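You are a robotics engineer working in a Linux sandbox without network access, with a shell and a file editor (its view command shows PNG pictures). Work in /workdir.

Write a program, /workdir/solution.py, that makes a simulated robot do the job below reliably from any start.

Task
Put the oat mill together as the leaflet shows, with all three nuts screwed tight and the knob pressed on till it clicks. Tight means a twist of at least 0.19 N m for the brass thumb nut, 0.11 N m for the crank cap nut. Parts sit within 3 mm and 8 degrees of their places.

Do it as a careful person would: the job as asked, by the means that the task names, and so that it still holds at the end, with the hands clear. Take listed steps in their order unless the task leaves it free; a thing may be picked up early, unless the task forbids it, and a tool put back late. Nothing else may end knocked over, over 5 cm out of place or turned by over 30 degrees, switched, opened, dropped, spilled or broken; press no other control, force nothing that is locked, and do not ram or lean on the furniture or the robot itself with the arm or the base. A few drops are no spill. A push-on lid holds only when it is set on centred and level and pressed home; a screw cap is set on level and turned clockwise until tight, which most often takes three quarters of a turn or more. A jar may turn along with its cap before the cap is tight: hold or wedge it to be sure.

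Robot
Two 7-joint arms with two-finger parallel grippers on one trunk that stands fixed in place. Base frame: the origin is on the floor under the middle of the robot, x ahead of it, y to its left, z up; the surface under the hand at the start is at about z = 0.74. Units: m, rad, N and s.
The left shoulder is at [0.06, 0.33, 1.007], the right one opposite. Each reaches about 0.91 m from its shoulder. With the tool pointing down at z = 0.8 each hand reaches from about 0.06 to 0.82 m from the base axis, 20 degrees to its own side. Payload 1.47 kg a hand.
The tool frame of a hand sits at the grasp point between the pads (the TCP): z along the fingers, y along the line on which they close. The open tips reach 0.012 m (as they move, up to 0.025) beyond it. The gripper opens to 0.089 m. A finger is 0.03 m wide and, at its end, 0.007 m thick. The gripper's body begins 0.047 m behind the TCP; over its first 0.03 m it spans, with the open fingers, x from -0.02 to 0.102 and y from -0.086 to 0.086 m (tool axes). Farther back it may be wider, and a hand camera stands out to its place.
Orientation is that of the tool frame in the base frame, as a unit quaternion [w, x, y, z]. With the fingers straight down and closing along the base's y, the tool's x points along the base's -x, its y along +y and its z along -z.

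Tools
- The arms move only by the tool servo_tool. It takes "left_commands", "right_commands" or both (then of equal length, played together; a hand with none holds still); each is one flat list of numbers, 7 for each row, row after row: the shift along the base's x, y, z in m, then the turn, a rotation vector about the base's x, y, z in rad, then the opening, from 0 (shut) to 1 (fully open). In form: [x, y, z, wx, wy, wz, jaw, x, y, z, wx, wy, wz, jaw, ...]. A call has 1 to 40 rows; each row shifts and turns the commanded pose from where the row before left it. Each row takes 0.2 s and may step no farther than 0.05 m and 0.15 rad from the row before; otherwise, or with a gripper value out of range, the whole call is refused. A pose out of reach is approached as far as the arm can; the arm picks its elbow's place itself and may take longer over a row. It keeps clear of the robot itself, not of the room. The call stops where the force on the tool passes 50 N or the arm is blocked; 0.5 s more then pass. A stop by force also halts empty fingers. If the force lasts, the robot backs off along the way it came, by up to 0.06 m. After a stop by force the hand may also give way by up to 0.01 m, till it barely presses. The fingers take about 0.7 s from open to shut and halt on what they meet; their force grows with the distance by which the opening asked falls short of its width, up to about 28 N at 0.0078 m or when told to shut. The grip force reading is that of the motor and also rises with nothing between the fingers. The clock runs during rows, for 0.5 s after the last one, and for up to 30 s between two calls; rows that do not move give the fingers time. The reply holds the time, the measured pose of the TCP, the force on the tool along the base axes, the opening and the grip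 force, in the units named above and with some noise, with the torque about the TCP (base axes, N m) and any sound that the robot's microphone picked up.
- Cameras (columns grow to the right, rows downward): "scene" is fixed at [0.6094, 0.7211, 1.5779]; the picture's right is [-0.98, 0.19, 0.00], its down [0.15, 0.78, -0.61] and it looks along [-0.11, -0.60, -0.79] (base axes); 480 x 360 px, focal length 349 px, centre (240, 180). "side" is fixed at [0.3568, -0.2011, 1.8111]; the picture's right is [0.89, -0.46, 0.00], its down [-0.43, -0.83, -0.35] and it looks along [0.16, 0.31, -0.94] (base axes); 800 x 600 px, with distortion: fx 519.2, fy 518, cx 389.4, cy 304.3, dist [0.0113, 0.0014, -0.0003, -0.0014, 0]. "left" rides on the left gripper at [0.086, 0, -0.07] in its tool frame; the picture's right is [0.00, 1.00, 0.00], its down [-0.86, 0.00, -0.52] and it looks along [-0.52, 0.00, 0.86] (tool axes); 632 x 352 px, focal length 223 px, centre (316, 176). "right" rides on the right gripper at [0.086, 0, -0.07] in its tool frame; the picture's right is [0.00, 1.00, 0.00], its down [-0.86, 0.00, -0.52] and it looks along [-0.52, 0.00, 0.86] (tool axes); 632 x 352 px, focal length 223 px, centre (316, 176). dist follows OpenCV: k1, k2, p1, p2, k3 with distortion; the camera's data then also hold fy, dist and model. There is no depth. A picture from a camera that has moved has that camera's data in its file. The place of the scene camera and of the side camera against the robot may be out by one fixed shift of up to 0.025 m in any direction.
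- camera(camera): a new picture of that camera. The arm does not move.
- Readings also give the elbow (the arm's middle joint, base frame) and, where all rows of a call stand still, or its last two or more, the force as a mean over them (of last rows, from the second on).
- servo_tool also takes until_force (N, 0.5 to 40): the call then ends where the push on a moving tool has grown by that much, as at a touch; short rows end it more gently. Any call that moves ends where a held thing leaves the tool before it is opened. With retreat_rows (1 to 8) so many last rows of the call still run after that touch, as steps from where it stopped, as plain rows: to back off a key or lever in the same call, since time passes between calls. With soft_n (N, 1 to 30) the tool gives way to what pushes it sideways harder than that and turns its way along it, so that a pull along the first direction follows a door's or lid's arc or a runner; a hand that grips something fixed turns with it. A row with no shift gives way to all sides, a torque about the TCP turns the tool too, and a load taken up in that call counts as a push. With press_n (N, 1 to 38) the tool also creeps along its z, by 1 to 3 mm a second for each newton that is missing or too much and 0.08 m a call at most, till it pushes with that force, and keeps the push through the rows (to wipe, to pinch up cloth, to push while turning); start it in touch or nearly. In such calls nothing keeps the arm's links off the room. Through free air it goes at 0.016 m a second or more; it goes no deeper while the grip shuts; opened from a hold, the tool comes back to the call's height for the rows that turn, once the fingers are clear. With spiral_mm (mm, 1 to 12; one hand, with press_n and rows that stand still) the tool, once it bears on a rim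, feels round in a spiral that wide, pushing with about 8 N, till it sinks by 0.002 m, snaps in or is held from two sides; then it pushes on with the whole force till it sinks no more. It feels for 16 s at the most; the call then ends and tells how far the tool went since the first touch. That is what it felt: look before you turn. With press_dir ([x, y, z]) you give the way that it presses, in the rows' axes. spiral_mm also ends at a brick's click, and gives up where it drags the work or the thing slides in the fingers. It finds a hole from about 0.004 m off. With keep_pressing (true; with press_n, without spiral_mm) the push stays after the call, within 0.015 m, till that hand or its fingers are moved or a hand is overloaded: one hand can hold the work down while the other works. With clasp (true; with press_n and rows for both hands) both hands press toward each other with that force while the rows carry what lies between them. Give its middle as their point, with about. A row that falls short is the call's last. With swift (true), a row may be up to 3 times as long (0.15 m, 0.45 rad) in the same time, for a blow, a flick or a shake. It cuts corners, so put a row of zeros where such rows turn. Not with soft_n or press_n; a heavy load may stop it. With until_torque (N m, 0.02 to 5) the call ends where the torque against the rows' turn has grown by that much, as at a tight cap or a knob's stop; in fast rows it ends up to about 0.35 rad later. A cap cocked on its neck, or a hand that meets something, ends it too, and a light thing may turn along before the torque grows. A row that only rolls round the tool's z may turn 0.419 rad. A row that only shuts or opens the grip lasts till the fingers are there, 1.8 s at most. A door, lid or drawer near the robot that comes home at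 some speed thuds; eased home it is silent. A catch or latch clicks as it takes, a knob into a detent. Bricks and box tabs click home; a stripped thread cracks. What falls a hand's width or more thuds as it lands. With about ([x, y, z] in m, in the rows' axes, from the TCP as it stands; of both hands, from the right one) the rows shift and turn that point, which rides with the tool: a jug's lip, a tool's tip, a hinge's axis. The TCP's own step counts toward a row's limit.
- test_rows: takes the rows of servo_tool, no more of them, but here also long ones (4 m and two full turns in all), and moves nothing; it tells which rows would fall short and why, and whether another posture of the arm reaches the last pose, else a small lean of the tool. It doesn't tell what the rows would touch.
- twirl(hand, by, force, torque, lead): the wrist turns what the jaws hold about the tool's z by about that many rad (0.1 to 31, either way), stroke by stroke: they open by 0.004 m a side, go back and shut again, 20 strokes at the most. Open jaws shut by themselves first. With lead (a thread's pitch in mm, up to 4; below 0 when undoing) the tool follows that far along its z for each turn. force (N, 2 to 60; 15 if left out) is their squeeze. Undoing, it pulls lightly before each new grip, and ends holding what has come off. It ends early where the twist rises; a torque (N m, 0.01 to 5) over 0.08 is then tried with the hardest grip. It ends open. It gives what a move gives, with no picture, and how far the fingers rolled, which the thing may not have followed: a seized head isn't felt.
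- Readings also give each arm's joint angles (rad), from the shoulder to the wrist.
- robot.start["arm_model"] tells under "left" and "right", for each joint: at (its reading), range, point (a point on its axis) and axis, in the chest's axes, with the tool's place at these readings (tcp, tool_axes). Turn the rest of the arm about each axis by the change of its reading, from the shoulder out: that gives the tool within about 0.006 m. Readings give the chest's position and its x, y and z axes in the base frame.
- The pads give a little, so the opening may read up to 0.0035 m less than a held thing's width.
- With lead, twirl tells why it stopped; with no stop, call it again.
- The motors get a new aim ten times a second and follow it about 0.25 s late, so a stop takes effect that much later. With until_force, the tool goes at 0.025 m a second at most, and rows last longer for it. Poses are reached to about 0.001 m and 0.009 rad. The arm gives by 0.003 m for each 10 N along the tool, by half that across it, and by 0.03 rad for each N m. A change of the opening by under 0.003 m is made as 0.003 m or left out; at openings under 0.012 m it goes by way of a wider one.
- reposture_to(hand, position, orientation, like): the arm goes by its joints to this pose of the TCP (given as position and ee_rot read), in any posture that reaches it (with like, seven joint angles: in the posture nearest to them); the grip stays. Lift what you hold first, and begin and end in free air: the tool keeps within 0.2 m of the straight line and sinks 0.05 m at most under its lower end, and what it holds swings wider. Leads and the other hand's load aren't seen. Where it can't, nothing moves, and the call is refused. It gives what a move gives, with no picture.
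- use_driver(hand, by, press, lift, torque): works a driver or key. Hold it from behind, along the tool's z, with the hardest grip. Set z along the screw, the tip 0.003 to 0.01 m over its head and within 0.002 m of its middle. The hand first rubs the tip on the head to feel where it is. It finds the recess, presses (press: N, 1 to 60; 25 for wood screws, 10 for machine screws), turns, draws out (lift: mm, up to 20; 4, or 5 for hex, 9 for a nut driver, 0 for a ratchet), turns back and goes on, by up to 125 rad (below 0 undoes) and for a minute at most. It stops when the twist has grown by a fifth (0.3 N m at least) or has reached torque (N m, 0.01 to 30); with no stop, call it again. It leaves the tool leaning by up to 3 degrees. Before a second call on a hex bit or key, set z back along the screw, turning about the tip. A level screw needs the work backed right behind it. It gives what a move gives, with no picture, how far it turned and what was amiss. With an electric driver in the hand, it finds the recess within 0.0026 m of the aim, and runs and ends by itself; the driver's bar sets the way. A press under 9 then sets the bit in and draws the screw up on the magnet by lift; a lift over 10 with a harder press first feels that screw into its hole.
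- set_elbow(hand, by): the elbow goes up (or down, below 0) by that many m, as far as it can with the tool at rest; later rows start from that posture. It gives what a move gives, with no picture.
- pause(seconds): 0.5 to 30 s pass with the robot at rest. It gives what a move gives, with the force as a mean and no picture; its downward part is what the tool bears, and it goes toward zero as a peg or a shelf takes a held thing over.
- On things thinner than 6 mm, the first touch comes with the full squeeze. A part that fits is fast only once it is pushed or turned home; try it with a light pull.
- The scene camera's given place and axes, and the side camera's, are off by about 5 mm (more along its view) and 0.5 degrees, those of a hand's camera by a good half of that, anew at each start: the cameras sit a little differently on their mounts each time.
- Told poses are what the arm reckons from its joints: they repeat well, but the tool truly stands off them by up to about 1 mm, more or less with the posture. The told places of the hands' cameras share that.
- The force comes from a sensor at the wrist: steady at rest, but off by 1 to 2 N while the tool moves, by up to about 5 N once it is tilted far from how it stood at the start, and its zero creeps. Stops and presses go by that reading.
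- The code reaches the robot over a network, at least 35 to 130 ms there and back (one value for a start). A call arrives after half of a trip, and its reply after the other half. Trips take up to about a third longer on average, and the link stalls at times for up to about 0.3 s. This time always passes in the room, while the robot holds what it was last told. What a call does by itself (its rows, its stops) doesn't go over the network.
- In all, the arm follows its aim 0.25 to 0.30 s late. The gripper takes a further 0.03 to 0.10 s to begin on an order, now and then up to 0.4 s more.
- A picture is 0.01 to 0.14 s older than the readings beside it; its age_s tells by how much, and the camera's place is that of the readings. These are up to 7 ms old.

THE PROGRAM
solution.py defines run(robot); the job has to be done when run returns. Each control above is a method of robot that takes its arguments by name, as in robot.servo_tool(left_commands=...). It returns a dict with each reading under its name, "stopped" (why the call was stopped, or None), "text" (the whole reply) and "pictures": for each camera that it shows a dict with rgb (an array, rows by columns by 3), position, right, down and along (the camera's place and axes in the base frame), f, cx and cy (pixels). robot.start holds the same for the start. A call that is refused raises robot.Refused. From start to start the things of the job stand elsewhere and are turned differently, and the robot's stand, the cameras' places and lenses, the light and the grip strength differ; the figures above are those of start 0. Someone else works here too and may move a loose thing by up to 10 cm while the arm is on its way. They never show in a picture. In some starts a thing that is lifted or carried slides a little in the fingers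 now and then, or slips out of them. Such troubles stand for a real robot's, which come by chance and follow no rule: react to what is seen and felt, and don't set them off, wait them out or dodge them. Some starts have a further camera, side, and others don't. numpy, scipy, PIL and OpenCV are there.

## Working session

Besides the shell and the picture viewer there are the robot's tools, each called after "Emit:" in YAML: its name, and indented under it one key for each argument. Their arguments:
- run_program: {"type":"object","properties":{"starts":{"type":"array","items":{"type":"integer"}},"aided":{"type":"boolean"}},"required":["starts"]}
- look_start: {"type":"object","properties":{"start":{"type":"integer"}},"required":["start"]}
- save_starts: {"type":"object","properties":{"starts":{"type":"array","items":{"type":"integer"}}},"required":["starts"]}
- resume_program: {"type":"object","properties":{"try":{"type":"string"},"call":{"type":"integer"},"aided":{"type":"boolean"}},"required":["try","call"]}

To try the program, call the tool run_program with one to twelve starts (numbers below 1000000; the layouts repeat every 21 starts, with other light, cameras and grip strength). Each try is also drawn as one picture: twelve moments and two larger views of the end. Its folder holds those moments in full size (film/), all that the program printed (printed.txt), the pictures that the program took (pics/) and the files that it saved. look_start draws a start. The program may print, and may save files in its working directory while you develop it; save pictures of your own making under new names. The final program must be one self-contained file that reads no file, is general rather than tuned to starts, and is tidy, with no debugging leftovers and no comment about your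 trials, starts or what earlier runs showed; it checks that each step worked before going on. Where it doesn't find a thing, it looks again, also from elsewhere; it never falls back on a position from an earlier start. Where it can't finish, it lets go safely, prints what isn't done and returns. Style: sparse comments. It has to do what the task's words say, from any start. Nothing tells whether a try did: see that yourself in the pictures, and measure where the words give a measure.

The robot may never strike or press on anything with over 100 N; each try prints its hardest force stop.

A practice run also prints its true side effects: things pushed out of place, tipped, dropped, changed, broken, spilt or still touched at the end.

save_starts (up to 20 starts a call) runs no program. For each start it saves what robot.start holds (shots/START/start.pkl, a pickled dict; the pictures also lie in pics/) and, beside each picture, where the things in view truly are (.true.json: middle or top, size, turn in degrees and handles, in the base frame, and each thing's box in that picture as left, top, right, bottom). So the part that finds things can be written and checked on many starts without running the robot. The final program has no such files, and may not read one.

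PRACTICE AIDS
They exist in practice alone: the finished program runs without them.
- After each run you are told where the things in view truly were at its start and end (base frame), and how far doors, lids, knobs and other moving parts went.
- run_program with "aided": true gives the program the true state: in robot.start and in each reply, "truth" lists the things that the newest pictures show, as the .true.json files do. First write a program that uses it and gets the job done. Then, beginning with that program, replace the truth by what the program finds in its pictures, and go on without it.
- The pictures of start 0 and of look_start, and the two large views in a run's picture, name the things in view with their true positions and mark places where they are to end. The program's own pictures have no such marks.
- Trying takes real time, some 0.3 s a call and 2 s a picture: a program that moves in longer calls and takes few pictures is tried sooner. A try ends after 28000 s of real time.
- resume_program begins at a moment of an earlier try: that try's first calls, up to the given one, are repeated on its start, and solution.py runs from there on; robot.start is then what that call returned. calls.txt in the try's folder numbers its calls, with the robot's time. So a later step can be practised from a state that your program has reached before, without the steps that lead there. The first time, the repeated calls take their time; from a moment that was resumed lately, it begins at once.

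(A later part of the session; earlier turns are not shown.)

```bash
cd /workdir; cat src/80_job.py src/90_mill.py
```

```text
# Handling parts

# Lookouts of the left hand: ahead of the mill and to its left (m); yaw, pitch and roll (degrees).
LOOKOUTS = [(-0.15, 0.4, 0, 0, 0), (-0.15, 0.26, 150, 0, 0), (-0.15, 0.13, -80, 0, -20), (-0.15, 0, -150, 0, 0),
            (-0.08, 0.03, -150, -22, 0), (-0.05, 0, -90, 20, 0), (0, 0.02, -30, 0, 0), (-0.03, 0.04, 80, 0, 20),
            (-0.08, 0.1, 150, -22, 0), (0, 0.16, 90, 20, 0), (0, 0.3, 150, 0, 0), (0, 0.4, 80, 0, 0), (0, 0.36, -80, 0, 0)]


def lookouts(arm, mill, height):
    for ahead, aside, yaw, pitch, roll in LOOKOUTS:
        p = np.array([mill[0] + ahead, mill[1] + arm.sign * aside, height])
        T = upright_tool(p, bearing(p - arm.shoulder) + arm.sign * yaw * DEG)
        yield arm.drawn_in(T @ frame(R=rot(np.array([arm.sign * roll, pitch, 0]) * DEG)))


def is_short(A, B):
    return is_near(A, B, 0.12) and norm(rotvec(A @ inv(B))) < 0.1


class Hands:
    """Moves both arms about the bench, looks for things, takes them and sets them down."""

    def __init__(self, robot, parts):
        self.robot, self.parts = robot, parts
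        self.arms = [Arm(robot, side) for side in ("left", "right")]
        self.bench = None
        self.sightings = []

    def route(self, arm, goal):
        """Two poses over the arm's start and its goal, with a clear way through them."""
        boxes = arm.boxes()
        points = np.concatenate([self.bench.obstacles()] + [other.skin() for other in self.arms if other is not arm])
        tree = cKDTree(points)

        def gaps(Ts, enough):
            return np.minimum(self.bench.gaps(Ts, boxes, points, enough), arm.forearm_gaps(Ts, tree) + 0.01)

        def clear(path, margin):
            return gaps(path, max(margin, 0) + MM).min() >= margin

        ends = np.array([arm.aim, goal])
        if is_short(*ends) and clear(line(*ends, 0.01), 7 * MM):
            return ends
        margins = gaps(ends, 5 * MM) - 3 * MM
        margins[margins < -2 * MM] = -np.inf
        for margin in (25 * MM, 10 * MM):
            for height in np.arange(ends[:, 2, 3].min(), self.bench.table + 0.42, 0.025):
                over = [arm.drawn_in(shifted(T, max(height - T[2, 3], 0) * EZ)) for T in ends]
                if (arm.reaches(over[1][None])[0] and clear(arm.sweep(*over), margin)
                        and all(clear(line(end, T, 0.01), least) for end, T, least in zip(ends, over, margins))):
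                    return over
        raise Trouble("there is no clear way for the hand")

    def with_room(self, arm, T):
        """T, raised and drawn in as far as it takes for the hand to stand free; None if that does not help."""
        Ts = np.array([arm.drawn_in(shifted(T, rise * EZ)) for rise in np.arange(0, 0.25, 0.015)])
        points = self.bench.obstacles()
        free = arm.reaches(Ts) & (self.bench.gaps(Ts, arm.boxes(), points, 0.012) > 0.01) & (arm.forearm_gaps(Ts, cKDTree(points)) > 0)
        return Ts[np.argmax(free)] if free.any() else None

    def travel(self, arm, goal):
        for other in self.arms:
            if other is not arm and goal is not arm.parking and not other.steadying:
                self.park(other)

        def go(way, T):
            if not is_near(arm.aim, T, 0.3 * MM) and way(T):
                raise Trouble("the arm was stopped on its way")

        for _ in range(3):
            first, second = self.route(arm, goal)
            if is_near(arm.aim, first, MM):
                break
            go(arm.move, first)
        go(arm.move if is_short(first, second) else arm.reposture, second)
        go(arm.move, goal)

    def park(self, arm):
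        if not is_near(arm.pose, arm.parking, 0.02):
            self.travel(arm, arm.parking)

    def views_from(self, arm, poses):
        views = []
        for T in poses:
            T = self.with_room(arm, T)
            if T is not None:
                self.travel(arm, T)
                views.append(arm.look())
        return views

    def side_views(self, arm, T):
        return self.views_from(arm, [T @ frame(side * EY) for side in (-0.05, 0.05)])

    def views_round(self, point):
        arm = min(self.arms, key=lambda arm: norm(arm.shoulder - point))
        arm.open(FULL_OPENING)
        yaws = bearing(point - arm.shoulder) + np.array([-150, -90, -30, 30, 90, 150]) * DEG
        return self.views_from(arm, upright_tool(point + 0.04 * heading(yaws) + 0.12 * EZ, yaws))

    def missing(self):
        known = self.bench.loose + self.bench.fitted + [arm.held for arm in self.arms if arm.held]
        return list((collections.Counter(self.parts) - collections.Counter(thing.shape for thing in known)).elements())

    def survey(self):
        for arm in self.arms:
            arm.reposture(arm.parking)
        mill = spot_base([*self.robot.start["pictures"].values(), self.robot.camera(camera="scene")["pictures"]["scene"]])
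        views, cloud = [], []
        for arm in self.arms:
            own = []
            for T in lookouts(arm, MIDDLE_OF_REACH if mill is None else mill, TABLE_HEIGHT + 0.28):
                with contextlib.suppress(Trouble):
                    arm.reposture(T)
                    arm.rest(1)
                    own.append(arm.look())
            arm.reposture(arm.parking)
            cloud.append(calibrate(own))
            views += own
        mill = spot_base([view.picture for view in views])
        if mill is None:
            raise Trouble("the mill's base is not in sight")
        self.bench = Bench(views, np.concatenate(cloud), mill)
        search = Search(self.bench, views)
        self.sightings = search.find(self.parts)
        self.follow_up()
        self.bench.scenery = np.r_[self.bench.scenery, search.strangers()]

    def is_gone(self, thing, views):
        """Whether the pictures show the thing's place well enough to tell that it is no longer there."""
        shape, others = thing.shape, self.bench.around(thing, 0.15)
        views = [view for view in views if norm(view.eye - thing.centre) < 0.45
                 and len(view.edges(shape, thing.pose, others)[0]) > 0.5 * len(shape.edges(apply(inv(thing.pose), view.eye))[0])]
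        if not views:
            return False
        T = refine(shape, thing.pose, views, leeway((1, 1, 0.3), 0.5), (2, 1.5, 1), others)
        return clearness(shape, T, views, others) < 0.5 or not is_near(T, thing.pose, 6 * MM)

    def take_stock(self, views, focus=None):
        gone = [thing for thing in self.bench.loose if self.is_gone(thing, views)]
        self.bench.loose = [thing for thing in self.bench.loose if thing not in gone]
        self.sightings += [Sighting(0.5, thing) for thing in gone]
        if self.missing() and views:
            self.sightings += Search(self.bench, views, focus).find(self.missing())

    def follow_up(self, point=None):
        """Looks closely at the point, and then wherever a missing part may have been sighted."""
        visited, tries = [], collections.Counter()
        while True:
            if point is not None:
                visited.append(np.r_[point[:2], self.bench.table])
                self.take_stock(self.views_round(visited[-1]), visited[-1])
            self.sightings = [Sighting(rating, thing) for rating, thing in self.sightings
                              if thing.shape in self.missing() and tries[thing.shape] < 3 + self.parts.count(thing.shape)
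                              and all(norm((thing.centre - spot)[:2]) > 0.04 for spot in visited)]
            if not self.sightings:
                return
            thing = max(self.sightings, key=by_rating).thing
            tries[thing.shape] += 1
            point = thing.centre

    def look_again(self, thing):
        self.bench.loose.remove(thing)
        self.follow_up(thing.centre)

    def look_everywhere(self):
        views = []
        for arm in self.arms:
            arm.open(FULL_OPENING)
            middle = self.bench.base.centre + np.random.uniform(-0.04, 0.04, 3)
            views += self.views_from(arm, lookouts(arm, middle, self.bench.table + 0.26))
        self.take_stock(views)
        self.follow_up()

    def pick(self, thing, plan):
        arm, shape, bench = plan.arm, thing.shape, self.bench
        level = lean(thing.pose) < 0.5 * DEG and shape is not CRANK
        stiffness = leeway((5, 5, 0.1), (0.1, 0.1, 3)) if level else leeway((4, 4, 0.7), 3)
        before = self.with_room(arm, thing.pose @ plan.grasp @ frame(-0.06 * EZ))
        if before is None:
            raise Trouble(f"there is no room over the {shape.name}")
        arm.open(FULL_OPENING if not level else plan.grip.width + plan.spread)
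        views = [] if level else self.side_views(arm, before)
        arm.open(plan.grip.width + plan.spread)
        self.travel(arm, before)
        views.append(arm.look())
        for other in bench.loose:
            if norm(other.centre - thing.centre) < 0.15 and self.is_gone(other, views):
                self.look_again(other)
                raise Trouble(f"the {other.shape.name} has been moved")
        others = bench.around(thing)
        thing.pose = refine(shape, thing.pose, views, stiffness, others=others)
        grasp = thing.pose @ plan.grasp
        arm.move(grasp @ frame(-0.04 * EZ), rest=0)
        blocked = arm.move(grasp, step=4 * MM, until_force=6)
        if not blocked:
            views.append(arm.look())
            if shape is CONE:
                thing.pose = aligned(shape, thing.pose, views, others)
            thing.pose = refine(shape, thing.pose, views, stiffness, (2, 1.5, 1, 1), others)
            arm.open(0)
        if blocked or abs(arm.width + MM - plan.grip.width) > 3.5 * MM:
            arm.open(plan.grip.width + plan.spread)
            arm.move(grasp @ frame(-0.04 * EZ), step=8 * MM)
            bench.failed_grasps.append(grasp)
            self.look_again(thing)
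            raise Trouble(f"the fingers missed the {shape.name}")
        bench.loose.remove(thing)
        arm.held, arm.grip = Thing(shape, squared(plan.grip, inv(arm.pose) @ thing.pose)), plan.grip
        width, view = arm.width, arm.look().from_tool()
        self.fit_load(arm, shape, view, 0.2, 0.2 if level else 1)
        arm.tracing = Tracing(shape, arm.held.pose, view)
        arm.move(shifted(grasp, LIFT * EZ), step=6 * MM)
        slid = self.check_load(arm, arm.look())
        if (slid and purchase(plan.grip, inv(arm.held.pose @ plan.grip.frame)) < 3) or arm.width < width - 2 * MM:
            arm.move(grasp, step=2 * MM, until_force=3)
            self.let_go(arm)
            arm.lost = thing
            raise Trouble(f"the {shape.name} slid in the fingers")

    def fit_load(self, arm, shape, view, along, pitch):
        held = arm.held
        stiffness = leeway((0.3, 0.5 if shape is held.shape else 0.05, along), (0.1, pitch, 0.1 if arm.grip.flat else 2), upright_axes(held.pose))
        held.pose = refine(shape, held.pose, [view], stiffness, (2, 1.5, 1, 1), pivot=apply(inv(held.pose), 0.017 * EZ))

    def check_load(self, arm, view):
        """Corrects where the part sits in the fingers and returns how far it has slid."""
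        held, view = arm.held, view.from_tool()
        down = unit(-arm.pose[2, :3] * [1, 0, 1])
        slide = max(np.arange(0, min(arm.grip.high - arm.grip.low + 4, 30)) * MM,
                    key=lambda by: agreement(arm.tracing, shifted(held.pose, by * down), [view]) - 0.08 * (by > 0))
        held.pose = shifted(held.pose, slide * down)
        self.fit_load(arm, arm.tracing, view, *((1, 1) if slide else (0.1, 0.2)))
        return slide

    def best_turn(self, arm, site):
        """The turn about its own axis with which the held part is best left at the site."""
        options = spin(circle(arm.held.shape.period / DEG or 5))
        boxes = swept_boxes(arm.grip.width, arm.grip.width + RELEASE)
        return options[site.choose([arm], site.pose @ options @ inv(arm.held.pose), boxes)[1]]

    def let_go(self, arm):
        thing, arm.held = arm.load, None
        arm.open(arm.grip.width + RELEASE)
        arm.move(shifted(arm.aim, LIFT * EZ), step=8 * MM)
        return thing

    def set_down(self, arm, sites):
        for site in sites:
            with contextlib.suppress(Trouble):
                pose = site.pose @ self.best_turn(arm, site)
                break
        else:
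            raise Trouble(f"there is no place for the {arm.held.shape.name}")
        self.travel(arm, shifted(pose, 0.02 * EZ) @ inv(arm.held.pose))
        self.check_load(arm, arm.look())
        arm.move(shifted(pose, -4 * MM * EZ) @ inv(arm.held.pose), step=1.5 * MM, until_force=3)
        thing = self.let_go(arm)
        if lean(thing.pose) < 5 * DEG:
            self.bench.loose.append(Thing(thing.shape, self.bench.levelled(thing.shape, thing.pose)))
        else:
            self.follow_up(thing.centre)

    def put_aside(self, arm):
        bench, shape = self.bench, arm.held.shape
        holder = [Site(bench, bench.fixtures[0].pose, LIFT)] * (shape is AXLE)
        self.set_down(arm, itertools.chain(holder, (
            resting_site(bench, arm.held, spot, rest) for way in ((0, 0), (90, 0), (90, 10))[shape is AXLE:]
            for spot in bench.free_spots(shape.radius, 5) for rest in rests(shape, *way))))


# The mill

Step = collections.namedtuple("Step", "shape x seat lips torque", defaults=(None,))
Step.__doc__ = "A part's place in the mill (mm), and the heights at which it meets other parts on its way down."

LEFT_ROD, BOTH_RODS, RIGHT_ROD = ((thread, 168) for thread in THREADS.values())
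AXLE_TOP, HEX_TOP = (AXLE, 189), (AXLE, 178)
LEAFLET = [Step(CUP, 0, 20, [(BASE, 23)]),
           Step(SIEVE, 0, 51, [(CUP, 57)]),
           Step(POST, -ROD_X, 20, [LEFT_ROD]),
           Step(POST, ROD_X, 20, [RIGHT_ROD]),
           Step(DECK, 0, 76, [BOTH_RODS]),
           Step(AXLE, 0, 76, [(DECK, 88)]),
           Step(CONE, 0, 91, [AXLE_TOP, HEX_TOP]),
           Step(RING, 0, 88, [AXLE_TOP, (DECK, 96)]),
           Step(HOPPER, 0, 96, [AXLE_TOP, (RING, 110)]),
           Step(POST, -ROD_X, 88, [LEFT_ROD]),
           Step(POST, ROD_X, 88, [RIGHT_ROD]),
           Step(BRIDGE, 0, 144, [AXLE_TOP, HEX_TOP, BOTH_RODS]),
           Step(NUT, -ROD_X, 156, [LEFT_ROD], 0.19),
           Step(NUT, ROD_X, 156, [RIGHT_ROD], 0.19),
           Step(CRANK, 0, 156, [AXLE_TOP, HEX_TOP]),
           Step(CAP, 0, 180, [(CRANK, 189)], 0.11),
           Step(KNOB, PIN_X, 180, [(CRANK, 195)])]
THREAD = 6.4
TORQUE_RESERVE = 1.45
LOOSENESS = {AXLE: leeway((1, 1, 0.3), (1, 1, 0.3)), CRANK: leeway((2, 2, 0.3), (1, 1, 5)),
             **dict.fromkeys(THREADS.values(), leeway((0.7, 0.7, 0.5), (0.02, 0.02, 0.2)))}
SIDE_GIVE = 0.15 * MM
SIDE_PLAY = 0.55 * MM
TWIST_PLAY = {CONE: 7 * DEG, CRANK: 7 * DEG, RING: 2 * DEG, DECK: 0.5 * DEG, BRIDGE: 0.5 * DEG}


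class Groping:
    """The odds of where a hole lies against where it was seen, as sideways shifts and a twist in units of the play."""

    def __init__(self, shape, seen):
        self.seen, self.play = seen, np.array([SIDE_PLAY, SIDE_PLAY, TWIST_PLAY.get(shape, 1)])
< truncated lines 311-337 >
...bot, [step.shape for step in LEAFLET])
        self.done = 0

    def mate(self, shape):
        return next(thing for thing in (self.bench.base, *self.bench.threads, *self.bench.fitted) if thing.shape is shape)

    def place_at(self, step, lip, height):
        """Pose of the part at this height in the mill when it is in line with the lip."""
        base, mate = self.bench.base.pose, self.mate(lip[0]).pose
        spot = apply(mate, [step.x * MM, 0, base[2, 3] + lip[1] * MM - mate[2, 3]])
        yaw = bearing(base[:3, 0])
        if lip[0] is not AXLE or step.shape in (CONE, CRANK):
            yaw += wrap(bearing(mate[:3, 0]) - yaw, lip[0].period or 1e-6)
        return frame(np.r_[spot[:2], base[2, 3] + height * MM], spin(yaw))

    def resting(self, step):
        """Height at which the part comes to rest without being turned."""
        return step.seat + THREAD * bool(step.torque)

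    def site(self, step, without=None):
        height = self.resting(step)
        return Site(self.bench, self.place_at(step, step.lips[-1], height), (step.lips[0][1] + 12 - height) * MM, without)

    def height(self, thing):
        return (thing.pose[2, 3] - self.bench.base.pose[2, 3]) / MM

    def locate_mill(self, views):
        """Shifts the base and all that is fitted to where the pictures show them; returns whether it was far."""
        base, fitted = self.bench.base, self.bench.fitted

        def fit(T):
            T = refine(BASE, T, views, leeway((3, 3, 1), (0.02, 0.02, 2)), others=fitted, pivot=0 * EZ)
            return agreement(BASE, T, views, fitted), T

        match, T = fit(base.pose)
        if match < 0.5:
            spots = lattice(base.centre - 0.12, base.centre + 0.12, CELL).reshape(-1, 3) + base.centre * EZ
            _, guess = max(scan(BASE, spin(np.arange(-45, 46, 3) * DEG) @ base.pose, spots, views), key=by_rating)
            _, T = max((max(match + 0.15, 0.35), T), fit(guess), key=by_rating)
        far = not is_near(T, base.pose, 6 * MM)
        change = frame(np.r_[T[:2, 3], base.pose[2, 3]], spin(bearing(T[:3, 0]))) @ inv(base.pose)
        for thing in (base, *self.bench.threads, *fitted):
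            thing.pose = change @ thing.pose
        return far

    def locate(self, thing, views):
        shape, others = thing.shape, self.bench.around(thing)
        if thing in self.bench.threads:
            thing.pose, others = self.bench.base.pose, self.bench.fitted
        if shape is CRANK:
            thing.pose = max(thing.pose @ spin(np.arange(-60, 61, 1.5) * DEG), key=lambda T: agreement(shape, T, views, others))
        stiffness = LOOSENESS.get(shape, leeway((2, 2, 0.02), (0.02, 0.02, 1)))
        thing.pose = refine(shape, thing.pose, views, stiffness, (3, 2, 1.5, 1, 1), others, pivot=0 * EZ)

    def fetch(self, step):
        for _ in range(4):
            if not any(thing.shape is step.shape for thing in self.bench.loose):
                self.look_everywhere()
            if not any(thing.shape is step.shape for thing in self.bench.loose):
                raise Trouble(f"the {step.shape.name} is nowhere to be seen")
            plan, thing, pose, site = plan_fetch(self.bench, self.arms, step.shape, functools.partial(self.site, step))
            if plan.arm is None:
                self.look_again(thing)
                raise Trouble(f"the {step.shape.name} cannot be taken as it lies")
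            thing.pose = pose
            self.pick(thing, plan)
            if site is None:
                return plan.arm
            self.set_down(plan.arm, [site])
        raise Trouble(f"no good hold on the {step.shape.name}")

    def lower(self, arm, height, pace):
        """Lowers the held part, first easing it if it binds; returns whether it met something."""
        binds = norm(arm.side_push) > 2
        if binds:
            arm.move(shifted(arm.aim, SIDE_GIVE * arm.side_push), rest=0)
        drop = self.height(arm.load) - height
        return drop > 1 and arm.move(shifted(arm.aim, -drop * MM * EZ), step=pace * MM, rest=2, until_force=10 if binds else 4 + pace / 2)

    def sink(self, arm, seen, height, enough, pace):
        """Lowers the held part along the axis of the pose seen; where it catches too high, feels for the way on."""
        ledge, tries = np.inf, 0
        while self.lower(arm, height, pace) and self.height(arm.load) > enough:
            if self.height(arm.load) < ledge - 3:
                if self.check_load(arm, arm.look()) > 1.5 * MM:
                    continue
                groping = Groping(arm.held.shape, seen if ledge == np.inf else frame(seen[:3, 3], arm.load.pose))
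                ledge = self.height(arm.load)
            target = groping.after_catch(arm.load.pose, arm.side_push)
            lag = (arm.aim - arm.pose)[:3, 3] * [0.7, 0.7, 0]
            arm.settle(shifted(target @ inv(arm.held.pose), lag + 2 * MM * EZ), 0, until_force=10)
            tries += 1 + (norm(arm.side_push) > 2)
            if tries > 40:
                raise Trouble(f"the {arm.held.shape.name} does not go in")

    def insert(self, arm, step):
        turn, resting = self.best_turn(arm, self.site(step)), self.resting(step)

        def tool(lip, height):
            return self.place_at(step, lip, height) @ turn @ inv(arm.held.pose)

        first = step.lips[0]
        views = self.side_views(arm, tool(first, first[1] + 20))
        if views:
            self.check_load(arm, views[-1])
            if self.locate_mill(views):
                raise Trouble("the mill has been moved")
        self.travel(arm, tool(first, first[1] + 12))
        arm.tare = arm.force
        for lip, below in zip(step.lips, [lip[1] + 3 for lip in step.lips[1:]] + [resting + 3]):
            self.sink(arm, arm.load.pose, lip[1] + 12, lip[1] + 14, 5)
            if lip is not HEX_TOP:
                views.append(arm.look())
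                self.check_load(arm, views[-1])
                self.locate(self.mate(lip[0]), views)
                arm.settle(tool(lip, self.height(arm.load)))
            through = max(lip[1] - 15, below)
            self.sink(arm, self.place_at(step, lip, through) @ turn, through, through + 2, 1.6)
        self.sink(arm, arm.load.pose, resting + 8, resting + 10, 5)
        self.sink(arm, arm.load.pose, resting - 6, resting + (1.5 if step.shape is CAP else 2.2), 1.6)
        if step.shape is CRANK:
            self.straighten(arm, arm.load.pose)
        yaw = spin(bearing(self.let_go(arm).pose[:3, 0]))
        thing = Thing(step.shape, frame(self.place_at(step, step.lips[-1], resting)[:3, 3], yaw))
        if step.shape is CONE:
            self.mate(AXLE).pose = frame(self.mate(AXLE).pose[:3, 3], yaw)
        self.bench.fitted.append(thing)
        if self.is_gone(thing, [arm.look()]) and self.is_gone(thing, self.views_round(thing.centre)):
            arm.lost = self.bench.fitted.pop()
            raise Trouble(f"the {step.shape.name} did not stay in its place")

    def straighten(self, arm, crank):
        """Turns the crank, held at this pose, in line with the bridge and returns its new pose."""
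        askew = wrap(bearing(self.bench.base.pose[:3, 0]) - bearing(crank[:3, 0])) * EZ
        before = arm.pose
        if norm(askew) > 2 * DEG:
            arm.move(turned(arm.aim, askew, crank[:3, 3]), step=3 * MM, until_force=6)
        return arm.pose @ inv(before) @ crank

    def steady_crank(self, arm, wrench):
        """Takes the crank by its pin, from outside the room that the other hand needs for turning."""
        crank = self.mate(CRANK)
        rims = [(norm(abs(box[:, :2]).max(0)) + 0.015) * way + z * EZ for box in hand_boxes(CAP.grip.width + RELEASE)
                for z in np.arange(*box[:, 2], 0.01) for way in heading(circle(5))]
        site = Site(self.bench, crank.pose, 0.01, crank, apply(shifted(wrench, -THREAD * MM * EZ), rims))
        plan = plan_grasp([arm], CRANK, PIN_GRIP, site, site)
        if plan.arm is None:
            raise Trouble("the crank cannot be held")
        arm.open(PIN_GRIP.width + plan.spread)
        self.travel(arm, crank.pose @ plan.grasp @ frame(-0.03 * EZ))
        self.locate(crank, [arm.look()])
        arm.steadying = True
        arm.move(crank.pose @ plan.grasp, step=4 * MM, until_force=5)
        arm.open(0)
        if not 1.5 * MM < arm.width < 9 * MM:
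            raise Trouble("the fingers missed the crank's pin")
        crank.pose = self.straighten(arm, crank.pose)

    def release_crank(self):
        for arm, other in itertools.permutations(self.arms):
            if arm.steadying:
                self.park(other)
                arm.open(0.02)
                arm.move(arm.aim @ frame(-0.03 * EZ), step=8 * MM)
                arm.steadying = False

    def wrench(self, nut):
        """The arm and the grasp for turning the nut; at the end of its reach the hand has to lean a little."""
        grip, site = nut.shape.grip, Site(self.bench, nut.pose, 0.015, nut)
        tips = nut.pose[:3, 3] + (grip.low + 1.5) * MM * EZ
        for tilt in np.arange(9) * DEG:
            for arm in self.arms[:1] if nut.shape is CAP else sorted(self.arms, key=lambda arm: norm(tips - arm.shoulder)):
                outward = bearing(tips - arm.shoulder)
                Ts = upright_tool(tips + fingertip(grip.width) * EZ, outward + circle(30))
                Ts = turned(Ts, tilt * heading(outward - np.pi / 2), nut.centre)
                with contextlib.suppress(Trouble):
                    return arm, inv(nut.pose) @ Ts[site.choose([arm], Ts, hand_boxes(grip.width + RELEASE))[1]]
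        raise Trouble(f"the {nut.shape.name} is out of reach")

    def screw(self, step, nut):
        grip, (arm, grasp) = nut.shape.grip, self.wrench(nut)
        if nut.shape is CAP:
            self.steady_crank(next(other for other in self.arms if other is not arm), nut.pose @ grasp)
        arm.open(grip.width + 14 * MM)
        self.travel(arm, shifted(nut.pose @ grasp, 0.015 * EZ))
        views = [arm.look()]
        self.locate_mill(views)
        self.locate(nut, views)
        arm.move(nut.pose @ grasp, step=3 * MM, until_force=5)
        start, stopped = arm.pose, ""
        for _ in range(6):
            stopped = stopped or arm.call("twirl", hand=arm.side, by=25, lead=1, torque=step.torque * TORQUE_RESERVE)
        nut.pose = shifted(nut.pose, (arm.pose - start)[2, 3] * EZ)
        arm.aim = arm.pose
        arm.open(grip.width + 14 * MM)
        arm.move(shifted(arm.aim, 0.02 * EZ), step=8 * MM)
        gone = self.is_gone(nut, [arm.look()])
        self.release_crank()
        if "torque asked" not in stopped or gone or abs(self.height(nut) - step.seat) > 2.5:
            raise Trouble(f"the {nut.shape.name} is not tight")

    def press(self, knob):
        """Presses the knob on with the shut fingers, harder and harder until it clicks."""
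        top = apply(knob.pose, KNOB.height * EZ)
        Ts = np.concatenate([upright_tool(top, circle(15)) @ frame(R=rot(pitch * EY)) for pitch in (0, 0.15)]) @ frame(-fingertip(0) * EZ)
        arm, k = Site(self.bench, knob.pose, 0.04, knob).choose(self.arms, Ts, hand_boxes(0))
        arm.open(0)
        self.travel(arm, shifted(Ts[k], 0.012 * EZ))
        touched = arm.move(shifted(Ts[k], -6 * MM * EZ), step=1.2 * MM, until_force=3)
        for force in (8, 14, 19, 24, 29, 34, 38, 38):
            if touched and not self.clicked():
                arm.rest(6, press_n=force, press_dir=[0, 0, -1])
        arm.move(shifted(arm.aim, 0.06 * EZ), step=8 * MM)
        arm.aim = arm.pose
        if not self.clicked():
            raise Trouble("the knob has not clicked")

    def clicked(self):
        return any(sound in arm.heard for arm in self.arms for sound in ("snap", "click"))

    def find_on_mill(self, step, lost):
        """Whether a part that was lost on its way in has dropped to its seat or hangs above it."""
        shape, resting = step.shape, self.resting(step)
        seat = Thing(shape, self.place_at(step, step.lips[-1], resting))
        if norm((lost.pose - seat.pose)[:2, 3]) > 0.012:
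            return False
        views, others = self.views_round(seat.centre), self.bench.around(seat, 0.15)
        rises = np.arange(0, step.lips[0][1] + 2 - resting)[:, None] * MM * EZ
        T = max(frame(seat.pose[:3, 3] + rises, lost.pose), key=lambda T: agreement(shape, T, views, others))
        thing = Thing(shape, refine(shape, aligned(shape, T, views, others), views, leeway(2, 5), others=others))
        if clearness(shape, thing.pose, views, others) < 0.65:
            return False
        seated = self.height(thing) < resting + 2.2 and lean(thing.pose) < 5 * DEG
        (self.bench.fitted if seated else self.bench.loose).append(thing)
        return True

    def recover(self):
        """Empties the hands and finds out what has become of a part that slipped or was dragged along."""
        fitted = self.bench.fitted
        self.release_crank()
        for arm in self.arms:
            if arm.held:
                self.put_aside(arm)
                if fitted and self.is_gone(fitted[-1], self.views_round(fitted[-1].centre)):
                    arm.lost, self.done = fitted.pop(), self.done - 1
            if arm.lost:
                lost, arm.lost = arm.lost, None
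                if not self.find_on_mill(LEAFLET[self.done], lost):
                    self.follow_up(lost.centre)

    def fit_next(self):
        self.recover()
        step = LEAFLET[self.done]
        if len(self.bench.fitted) == self.done:
            arm = self.fetch(step)
            for each in self.arms:
                each.heard = ""
            self.insert(arm, step)
        if step.torque:
            self.screw(step, self.bench.fitted[-1])
        if step.shape is KNOB:
            self.press(self.bench.fitted[-1])
        self.done += 1

    def assemble(self, count):
        while self.done < count:
            self.fit_next()

    def withdraw(self):
        self.release_crank()
        for arm in self.arms:
            if arm.held:
                with contextlib.suppress(Trouble):
                    self.put_aside(arm)
            if arm.held:
                arm.move(shifted(arm.aim, -0.4 * EZ), step=5 * MM, until_force=3)
                self.let_go(arm)
            self.park(arm)


def persist(action, tries):
    for _ in range(tries - 1):
        try:
            return action()
        except Trouble as trouble:
            print(f"Trying again: {trouble}.")
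    return action()


def run(robot):
    job = Job(robot)
    try:
        persist(job.survey, 2)
        for count in range(1, len(LEAFLET) + 1):
            persist(functools.partial(job.assemble, count), 7)
        print("The mill is assembled.")
    except Trouble as trouble:
        print(f"Stopped: {trouble}. Not done: {', '.join(step.shape.name for step in LEAFLET[job.done:])}.")
    if job.bench:
        with contextlib.suppress(Trouble):
            persist(job.withdraw, 3)
```

```bash
cd /workdir; dev/lg 29 60 532 566 330
```

```text
 #532 804s r servo 11 [ 0. 0. -13.9] uf4.8} -> [684.1 56.2 945.7] F [-1. 0.4 1.9] w26.0
 sunk thumb nut 166.8 for 165.4 off [0.2 0.8]
 sunk thumb nut 166.8 for 170.4 off [0. 0.]
 #533 806s r servo 9 [ 0. 0. -10.4] uf4.8} -> [683.5 56.4 940.8] F [-0.6 0.7 0.3] w26.0 row 5 (right hand): touch"}
 sunk thumb nut 161.9 for 156.4 off [-0.5 0.2]
 #534 807s r servo 3 [0. 0. 0.] -> [684.1 55.7 941.1] F [-0.3 0.4 0.1] w34.8
 #535 809s r servo 5 [ 0. 0. 30.] -> [684.4 55.7 970.8] F [-0.3 0.4 0. ] w34.8
 #537 810s l servo 3 [0. 0. 0.] -> [ 359.7 370.2 1087. ] F [-1. 0. 0.4] w39.9
 #538 812s r repos -> [ 359.7 -289.6 1086.8] F [0. 0.4 0.3] w34.8
 #539 815s l repos -> [681.8 54.2 983.5] F [-1.2 -0.1 0.3] w39.9
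 #540 816s l servo 3 [ 0. 0. -25.] -> [682.3 54.3 958.1] F [-1.1 -0.2 0. ] w39.9
 fit113 fit base v[150] [681.3 -8.9 748.0 yaw -90.1 lean 0.0@-58] moved [-0.4 2.3 -0.5] [ 0. 0. -0.1] ag 0.48
 fit114 fit base v[150] [660.8 -17.6 748.7 yaw -56.5 lean 0.0@-54] moved [ 0.1 -0.4 0.1] [0. 0. 0.5] ag 0.15
 fit115 locate thumb nut v[150] [680.8 57.4 910.9 yaw -164.9 lean 0.0@146] moved [-0.9 0.7 -0. ] [-0. -0. -0.] ag 0.64
 #542 819s l servo 7 [ -1.3 3. -15. ] uf5} -> [681. 57.7 943.5] F [-1. 0.3 -0.1] w39.9
 #543 881s l twirl {'by': 25, 'lead': 1, 'torque': 0.27549999999999997} -> [682.3 56.2 942.7] F [-0.9 0.2 0.2] w38.4 {'fingers rolled': 18.675, 'strokes': 7}
 #544 940s l twirl {'by': 25, 'lead': 1, 'torque': 0.27549999999999997} -> [682.3 56.3 941. ] F [-1. 0.1 0.2] w38.4 {'fingers rolled': 15.708, 'strokes': 6}
 #545 973s l twirl {'by': 25, 'lead': 1, 'torque': 0.27549999999999997} -> [682.1 56.4 941.2] F [-0.7 0.2 0.6] w38.4 {'stopped': 'the twist at the wrist rose to the torque asked for', 'fingers rolled': 3.194, 'strokes': 4}
 #546 974s l servo 3 [0. 0. 0.] -> [682.1 56.4 941.2] F [-0.6 0.2 0.6] w38.4
 #547 975s l servo 4 [ 0. 0. 20.] -> [682.3 56.3 961.6] F [-1. 0.2 0.3] w38.4
PRINT Trying again: the thumb nut is not tight.
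STEP 12 thumb nut call 548
 #549 977s l servo 3 [0. 0. 0.] -> [682.2 56.4 961.3] F [-1.1 0.3 0.2] w38.4
 #550 978s l servo 2 [ 0. 0. 19.8] -> [681.6 56.8 981.3] F [-0.4 0.4 0. ] w38.4
 #551 979s l repos -> [681. 57.5 981.1] F [-1.2 0.5 0.7] w38.4
 #552 980s l servo 3 [ 0. 0. -25.] -> [680.5 57.6 955.8] F [-1.4 0.4 -0.1] w38.4
 fit116 fit base v[152] [681.2 -9.0 748.1 yaw -90.2 lean 0.0@163] moved [-0.1 -0.1 -0.4] [-0. -0. -0.1] ag 0.57
 fit117 locate thumb nut v[152] [682.6 57.6 908.6 yaw -165.0 lean 0.0@148] moved [ 1.8 0.2 -0. ] [0. 0. 0.] ag 0.41
 #554 983s l servo 7 [ 1.8 0.1 -15. ] uf5} -> [682.4 57.5 940.7] F [-0.7 0.3 0.5] w38.4
 #555 995s l twirl {'by': 25, 'lead': 1, 'torque': 0.27549999999999997} -> [682.5 56.1 940.8] F [-0.7 0.2 0.2] w38.8 {'stopped': 'the twist at the wrist rose to the torque asked for', 'fingers rolled': 0.175, 'strokes': 2}
 #556 996s l servo 4 [ 0. 0. 20.] -> [682.5 57.1 960.9] F [-0.9 0.2 -0.2] w38.8
PRINT Trying again: the thumb nut is not tight.
STEP 12 thumb nut call 557
 #558 997s l servo 2 [ 0. 0. 20.3] -> [682.3 56.6 981.7] F [-1. 0. 0.4] w38.8
 #559 1000s l repos -> [682.3 57.6 981.3] F [-1. 0.6 0.7] w38.4
 #560 1001s l servo 3 [ 0. 0. -25.] -> [682.6 57.1 956.4] F [-1. 0.3 0.4] w38.8
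 fit118 fit base v[154] [681.3 -10.1 748.1 yaw -90.1 lean 0.0@-178] moved [ 0.1 -1.2 -0.4] [ 0. -0. 0.1] ag 0.73
 fit119 locate thumb nut v[154] [681.1 58.5 908.7 yaw -164.9 lean 0.0@148] moved [-1.5 2.1 -0. ] [-0. -0. -0.] ag 0.40
 #562 1003s l servo 7 [ -1.5 0.9 -15. ] uf5} -> [681.7 58.7 941.2] F [-0.9 0.4 0.1] w38.8
 #563 1015s l twirl {'by': 25, 'lead': 1, 'torque': 0.27549999999999997} -> [682.2 58. 941.4] F [-0.9 0.2 0.1] w38.4 {'stopped': 'the twist at the wrist rose to the torque asked for', 'fingers rolled': 0.175, 'strokes': 2}
 #564 1016s l servo 3 [0. 0. 0.] -> [682.2 58. 941.4] F [-0.9 0.2 0.1] w38.4
 #565 1018s l servo 4 [ 0. 0. 20.] -> [681.8 58. 961.7] F [-1.1 0.6 -0.1] w38.4
PRINT Trying again: the thumb nut is not tight.
STEP 12 thumb nut call 566
```

```bash
cd /workdir; sed -n '/^class Groping/,/^class Job/p' src/90_mill.py; cat src/41_arm.py
```

```text
class Groping:
    """The odds of where a hole lies against where it was seen, as sideways shifts and a twist in units of the play."""

    def __init__(self, shape, seen):
        self.seen, self.play = seen, np.array([SIDE_PLAY, SIDE_PLAY, TWIST_PLAY.get(shape, 1)])
        steps = np.arange(-6, 6.1, 0.5)
        self.guesses = np.array(list(itertools.product(steps, steps, steps[3:-3] if shape in TWIST_PLAY else [0])))
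        self.odds = np.exp(-norm(self.guesses * [0.8, 0.8, 0.4 if shape.period == 60 * DEG or shape is CRANK else 1.2]))
        self.heights, self.distances = [], []

    def chamfer_hint(self):
        """How much likelier each guess is if a chamfer explains the heights at which the part caught."""
        depths = np.mean(self.heights) - self.heights
        expected = (2.5 * MM - np.array(self.distances)).clip(0, 1.8 * MM)
        expected -= expected.mean(0)
        gain = (depths @ expected - (expected ** 2).sum(0) / 2) / (0.4 * MM) ** 2
        return 1 + np.exp(gain / max(1, gain.max() / 8))

    def after_catch(self, pose, push):
        """The pose to try next, after the part has caught at this one and was pushed sideways."""
        away = self.guesses - np.r_[(pose - self.seen)[:2, 3], rotvec(pose @ inv(self.seen))[2]] / self.play
        self.heights.append(pose[2, 3])
        self.distances.append(SIDE_PLAY * norm(away))
        self.odds *= 1 - 0.97 * np.exp(-(norm(away) / 1.3) ** 4)
        self.odds *= np.exp(np.clip(norm(push) - 0.9, 0, 1) * np.tanh(away @ unit(push)))
        x, y, twist = self.guesses[np.argmax(self.odds * self.chamfer_hint())] * self.play
        return frame((self.seen[0, 3] + x, self.seen[1, 3] + y, pose[2, 3]), spin(twist) @ self.seen)


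class Job(Hands):


SWIVEL = -0.25
PARKING = (0.3, 0.04, 0.08)
FOREARM_RADIUS = 0.08


def upright_tool(p, yaw):
    """Tool pointing down, with its camera standing out toward the bearing yaw."""
    return frame(p, spin(yaw + np.pi)[..., :3, :3] @ DOWN)


def slant(Ts):
    """Cost of a tool that does not point down."""
    return (np.pi - lean(Ts)) ** 2


class Arm:
    def __init__(self, robot, side):
        self.robot, self.side = robot, side
        self.sign = 1 if side == "left" else -1
        self.kinematics = Kinematics(robot.start["arm_model"][side], np.array(robot.start["chest position"]))
        self.shoulder = self.kinematics.shoulder
        self.parking = upright_tool(self.shoulder + PARKING, 0)
        self.camera = Camera()
        self.jaw = FULL_OPENING
        self.held = self.grip = self.tracing = self.lost = None
        self.steadying = False
        self.heard = ""
        self.read(robot.start)
        self.aim, self.tare = self.pose, self.force

    def read(self, reply):
        def value(name):
            return reply[f"{self.side}_{name}"]

        self.pose = frame(value("position"), Rotation.from_quat(np.roll(value("ee_rot"), -1)).as_matrix())
        self.width, self.joints = value("width"), np.array(value("joint angles"))
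        self.force = np.array(value("contact_force"))
        self.heard += str(reply.get("heard") or "")

    def call(self, control, **arguments):
        """Works one of the robot's controls and returns why it stopped short, if it did."""
        try:
            reply = getattr(self.robot, control)(**arguments)
        except self.robot.Refused as refusal:
            raise Refusal(f"the robot refused a move ({refusal})") from refusal
        self.read(reply)
        stopped = reply["stopped"] or ""
        if self.held and ("left the tool" in stopped or self.width < self.grip.width / 3):
            self.lost, self.held, self.aim = self.load, None, self.pose
            raise Trouble(f"the {self.lost.shape.name} slipped out of the fingers")
        return stopped

    @property
    def load(self):
        return Thing(self.held.shape, self.pose @ self.held.pose)

    @property
    def side_push(self):
        return (self.force - self.tare) * [1, 1, 0]

    def boxes(self):
        boxes = hand_boxes(self.width)
        return np.r_[boxes, [[self.held.skin.min(0), self.held.skin.max(0)]]] if self.held else boxes

    def skin(self):
        grids = [np.stack(np.meshgrid(*np.linspace(low, high, 6).T), -1).reshape(-1, 3) for low, high in self.boxes()]
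        return apply(self.pose, np.concatenate(grids))

    def posture(self, T):
        return self.kinematics.solve(T[None], SWIVEL)[0][0]

    def strain(self, Ts):
        """How awkward each tool pose is for the arm; infinite where it is out of reach."""
        q, spare = self.kinematics.solve(Ts, SWIVEL)
        low, high = self.kinematics.limits.T
        room = np.min(np.c_[q - low, high - q, q[:, 5], 2.25 - abs(q[:, 4])], axis=1)
        cost = (1 - spare / 0.02).clip(0) + (1 - room / 0.6).clip(0) + slant(Ts)
        to_other = apply_all(Ts, np.array([0 * EZ, -0.25 * EZ])) - (self.shoulder * [1, -1, 1] + PARKING)
        return np.where((spare > 2 * MM) & (room > 0.2) & (norm(to_other[..., :2]).min(1) > 0.2), cost, np.inf)

    def reaches(self, Ts):
        return np.isfinite(self.strain(Ts))

    def forearm_gaps(self, Ts, obstacles):
        R, wrist = self.kinematics.links(self.kinematics.solve(Ts, SWIVEL)[0])
        heel = Ts[:, :3, 3] - self.kinematics.hand[2] * Ts[:, :3, 2]
        spine = [heel] + [wrist - back * R[3][:, :, 2] for back in np.arange(0, 0.3, 0.04)]
        return obstacles.query(spine, distance_upper_bound=0.12)[0].min(0) - FOREARM_RADIUS

    def drawn_in(self, T):
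        """T, or the nearest pose within reach on the way from it to the shoulder."""
        inward = unit((self.shoulder - T[:3, 3]) * [1, 1, 0])
        Ts = shifted(T, np.arange(0, 0.2, 0.01)[:, None] * inward)
        return Ts[np.argmax(self.reaches(Ts))]

    def sweep(self, A, B):
        """The tool's poses while the joints go evenly from A to B."""
        a, b = self.joints if is_near(A, self.aim, MM) else self.posture(A), self.posture(B)
        return self.kinematics.tool(np.linspace(a, b, 3 + int(norm((A - B)[:3, 3]) / 0.02 + abs(a - b).max() / 0.12)))

    def follow(self, poses, **options):
        """Moves through the poses and returns why the arm stopped short, if it did."""
        poses = np.concatenate([self.aim[None], poses])
        steps = np.c_[np.diff(poses[:, :3, 3], axis=0), rotvec(poses[1:] @ inv(poses[:-1]))]
        rows = np.c_[steps, np.full(len(steps), self.jaw / FULL_OPENING)]
        for first in range(0, len(rows), 40):
            stopped = self.call("servo_tool", **{f"{self.side}_commands": rows[first:first + 40].ravel().tolist()}, **options)
            if stopped:
                break
        if "row's line" in stopped:
            way = unit((poses[-1] - poses[0])[:3, 3])
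            self.aim = shifted(self.aim, way * dot(way, (self.pose - self.aim)[:3, 3]))
        else:
            self.aim = self.pose if stopped or "press_n" in options else poses[-1]
        return stopped

    def move(self, T, step=0.025, rest=1, **options):
        return self.follow([*line(self.aim, T, step), *[T] * rest], **options)

    def settle(self, T, twist=0.02, **options):
        """Goes to a pose close by in a small detour over it, since the arm ignores very short moves."""
        return self.follow([*line(self.aim, shifted(turned(T, twist * EZ, self.load.centre), 1.6 * MM * EZ), 6 * MM), T], **options)

    def rest(self, rows=3, **options):
        return self.follow([self.aim] * rows, **options)

    def open(self, width):
        self.jaw = min(width, FULL_OPENING)
        if abs(self.jaw - self.width) > 1.5 * MM:
            self.rest()

    def reposture(self, T, joints=None, splits=3):
        """Goes to T by the joints, in shorter legs where the way bends more than the robot allows."""
        joints = self.posture(T) if joints is None else joints
        way = self.kinematics.tool(np.linspace(self.joints, joints, 9))
        at = way[:, :3, 3]
        bow, sag = norm(at - np.linspace(at[0], at[-1], 9)).max(), at[[0, -1], 2].min() - at[:, 2].min()
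        if bow < 0.17 and sag < 0.04:
            with contextlib.suppress(Refusal):
                stopped = self.call("reposture_to", hand=self.side, position=T[:3, 3].tolist(), like=joints.tolist(),
                                    orientation=np.roll(Rotation.from_matrix(T[:3, :3]).as_quat(), 1).tolist())
                self.aim = self.pose if stopped else T
                return stopped
        if not splits:
            raise Refusal("the arm finds no way")
        return self.reposture(way[4], (self.joints + joints) / 2, splits - 1) or self.reposture(T, joints, splits - 1)

    def look(self):
        picture = self.robot.camera(camera=self.side)["pictures"][self.side]
        self.camera.mounts.append(inv(self.pose) @ told_pose(picture))
        return View(picture, self.camera, self.width, [self.load] if self.held else ())
```

```bash
cd /workdir; cat dev/lg; for s in 45 46 47 48 55 57 58 59 60 62; do echo "== $s"; f=$(ls -d tries/029_start$s*/printed.txt 2>/dev/null || true); [ -z "$f" ] && f=$(find . -maxdepth 3 -path "*029_start$s/printed.txt"); grep -B1 twirl $f | grep -v '^--' | sed -E "s/\{'by.*torque': [0-9.]+\}//; s/the twist at the wrist rose to the torque asked for/TORQ/; s/'fingers rolled'/r/; s/F \[[^]]*\]//; s/servo.*->/start/" | cut -c1-120 | head -13; done
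```

```text
#!/usr/bin/env python3
# lg RUN START FROMCALL TOCALL [width]: log lines between two call numbers (at most 45 lines)
import sys,glob,re
r,s,a,b=map(int,sys.argv[1:5]);w=int(sys.argv[5]) if len(sys.argv)>5 else 150;n=0;out=[]
for l in open(f'/workdir/runs/{r:03d}_start{s}/log.txt'):
    m=re.match(r'  #(\d+)',l)
    if m: n=int(m[1])
    if a<=n<=b and not l.startswith('  here'): out.append(re.sub(r' +',' ',l.rstrip()).replace("{'until_force': ","uf").replace("{'stopped': \"stopped in ","").replace("; the commanded pose now lies on the row's line, as far along as the tool got","")[:w])
print('\n'.join(out[:45]))
== 45
== 46
== 47
== 48
== 55
== 57
== 58
== 59
== 60
== 62
```

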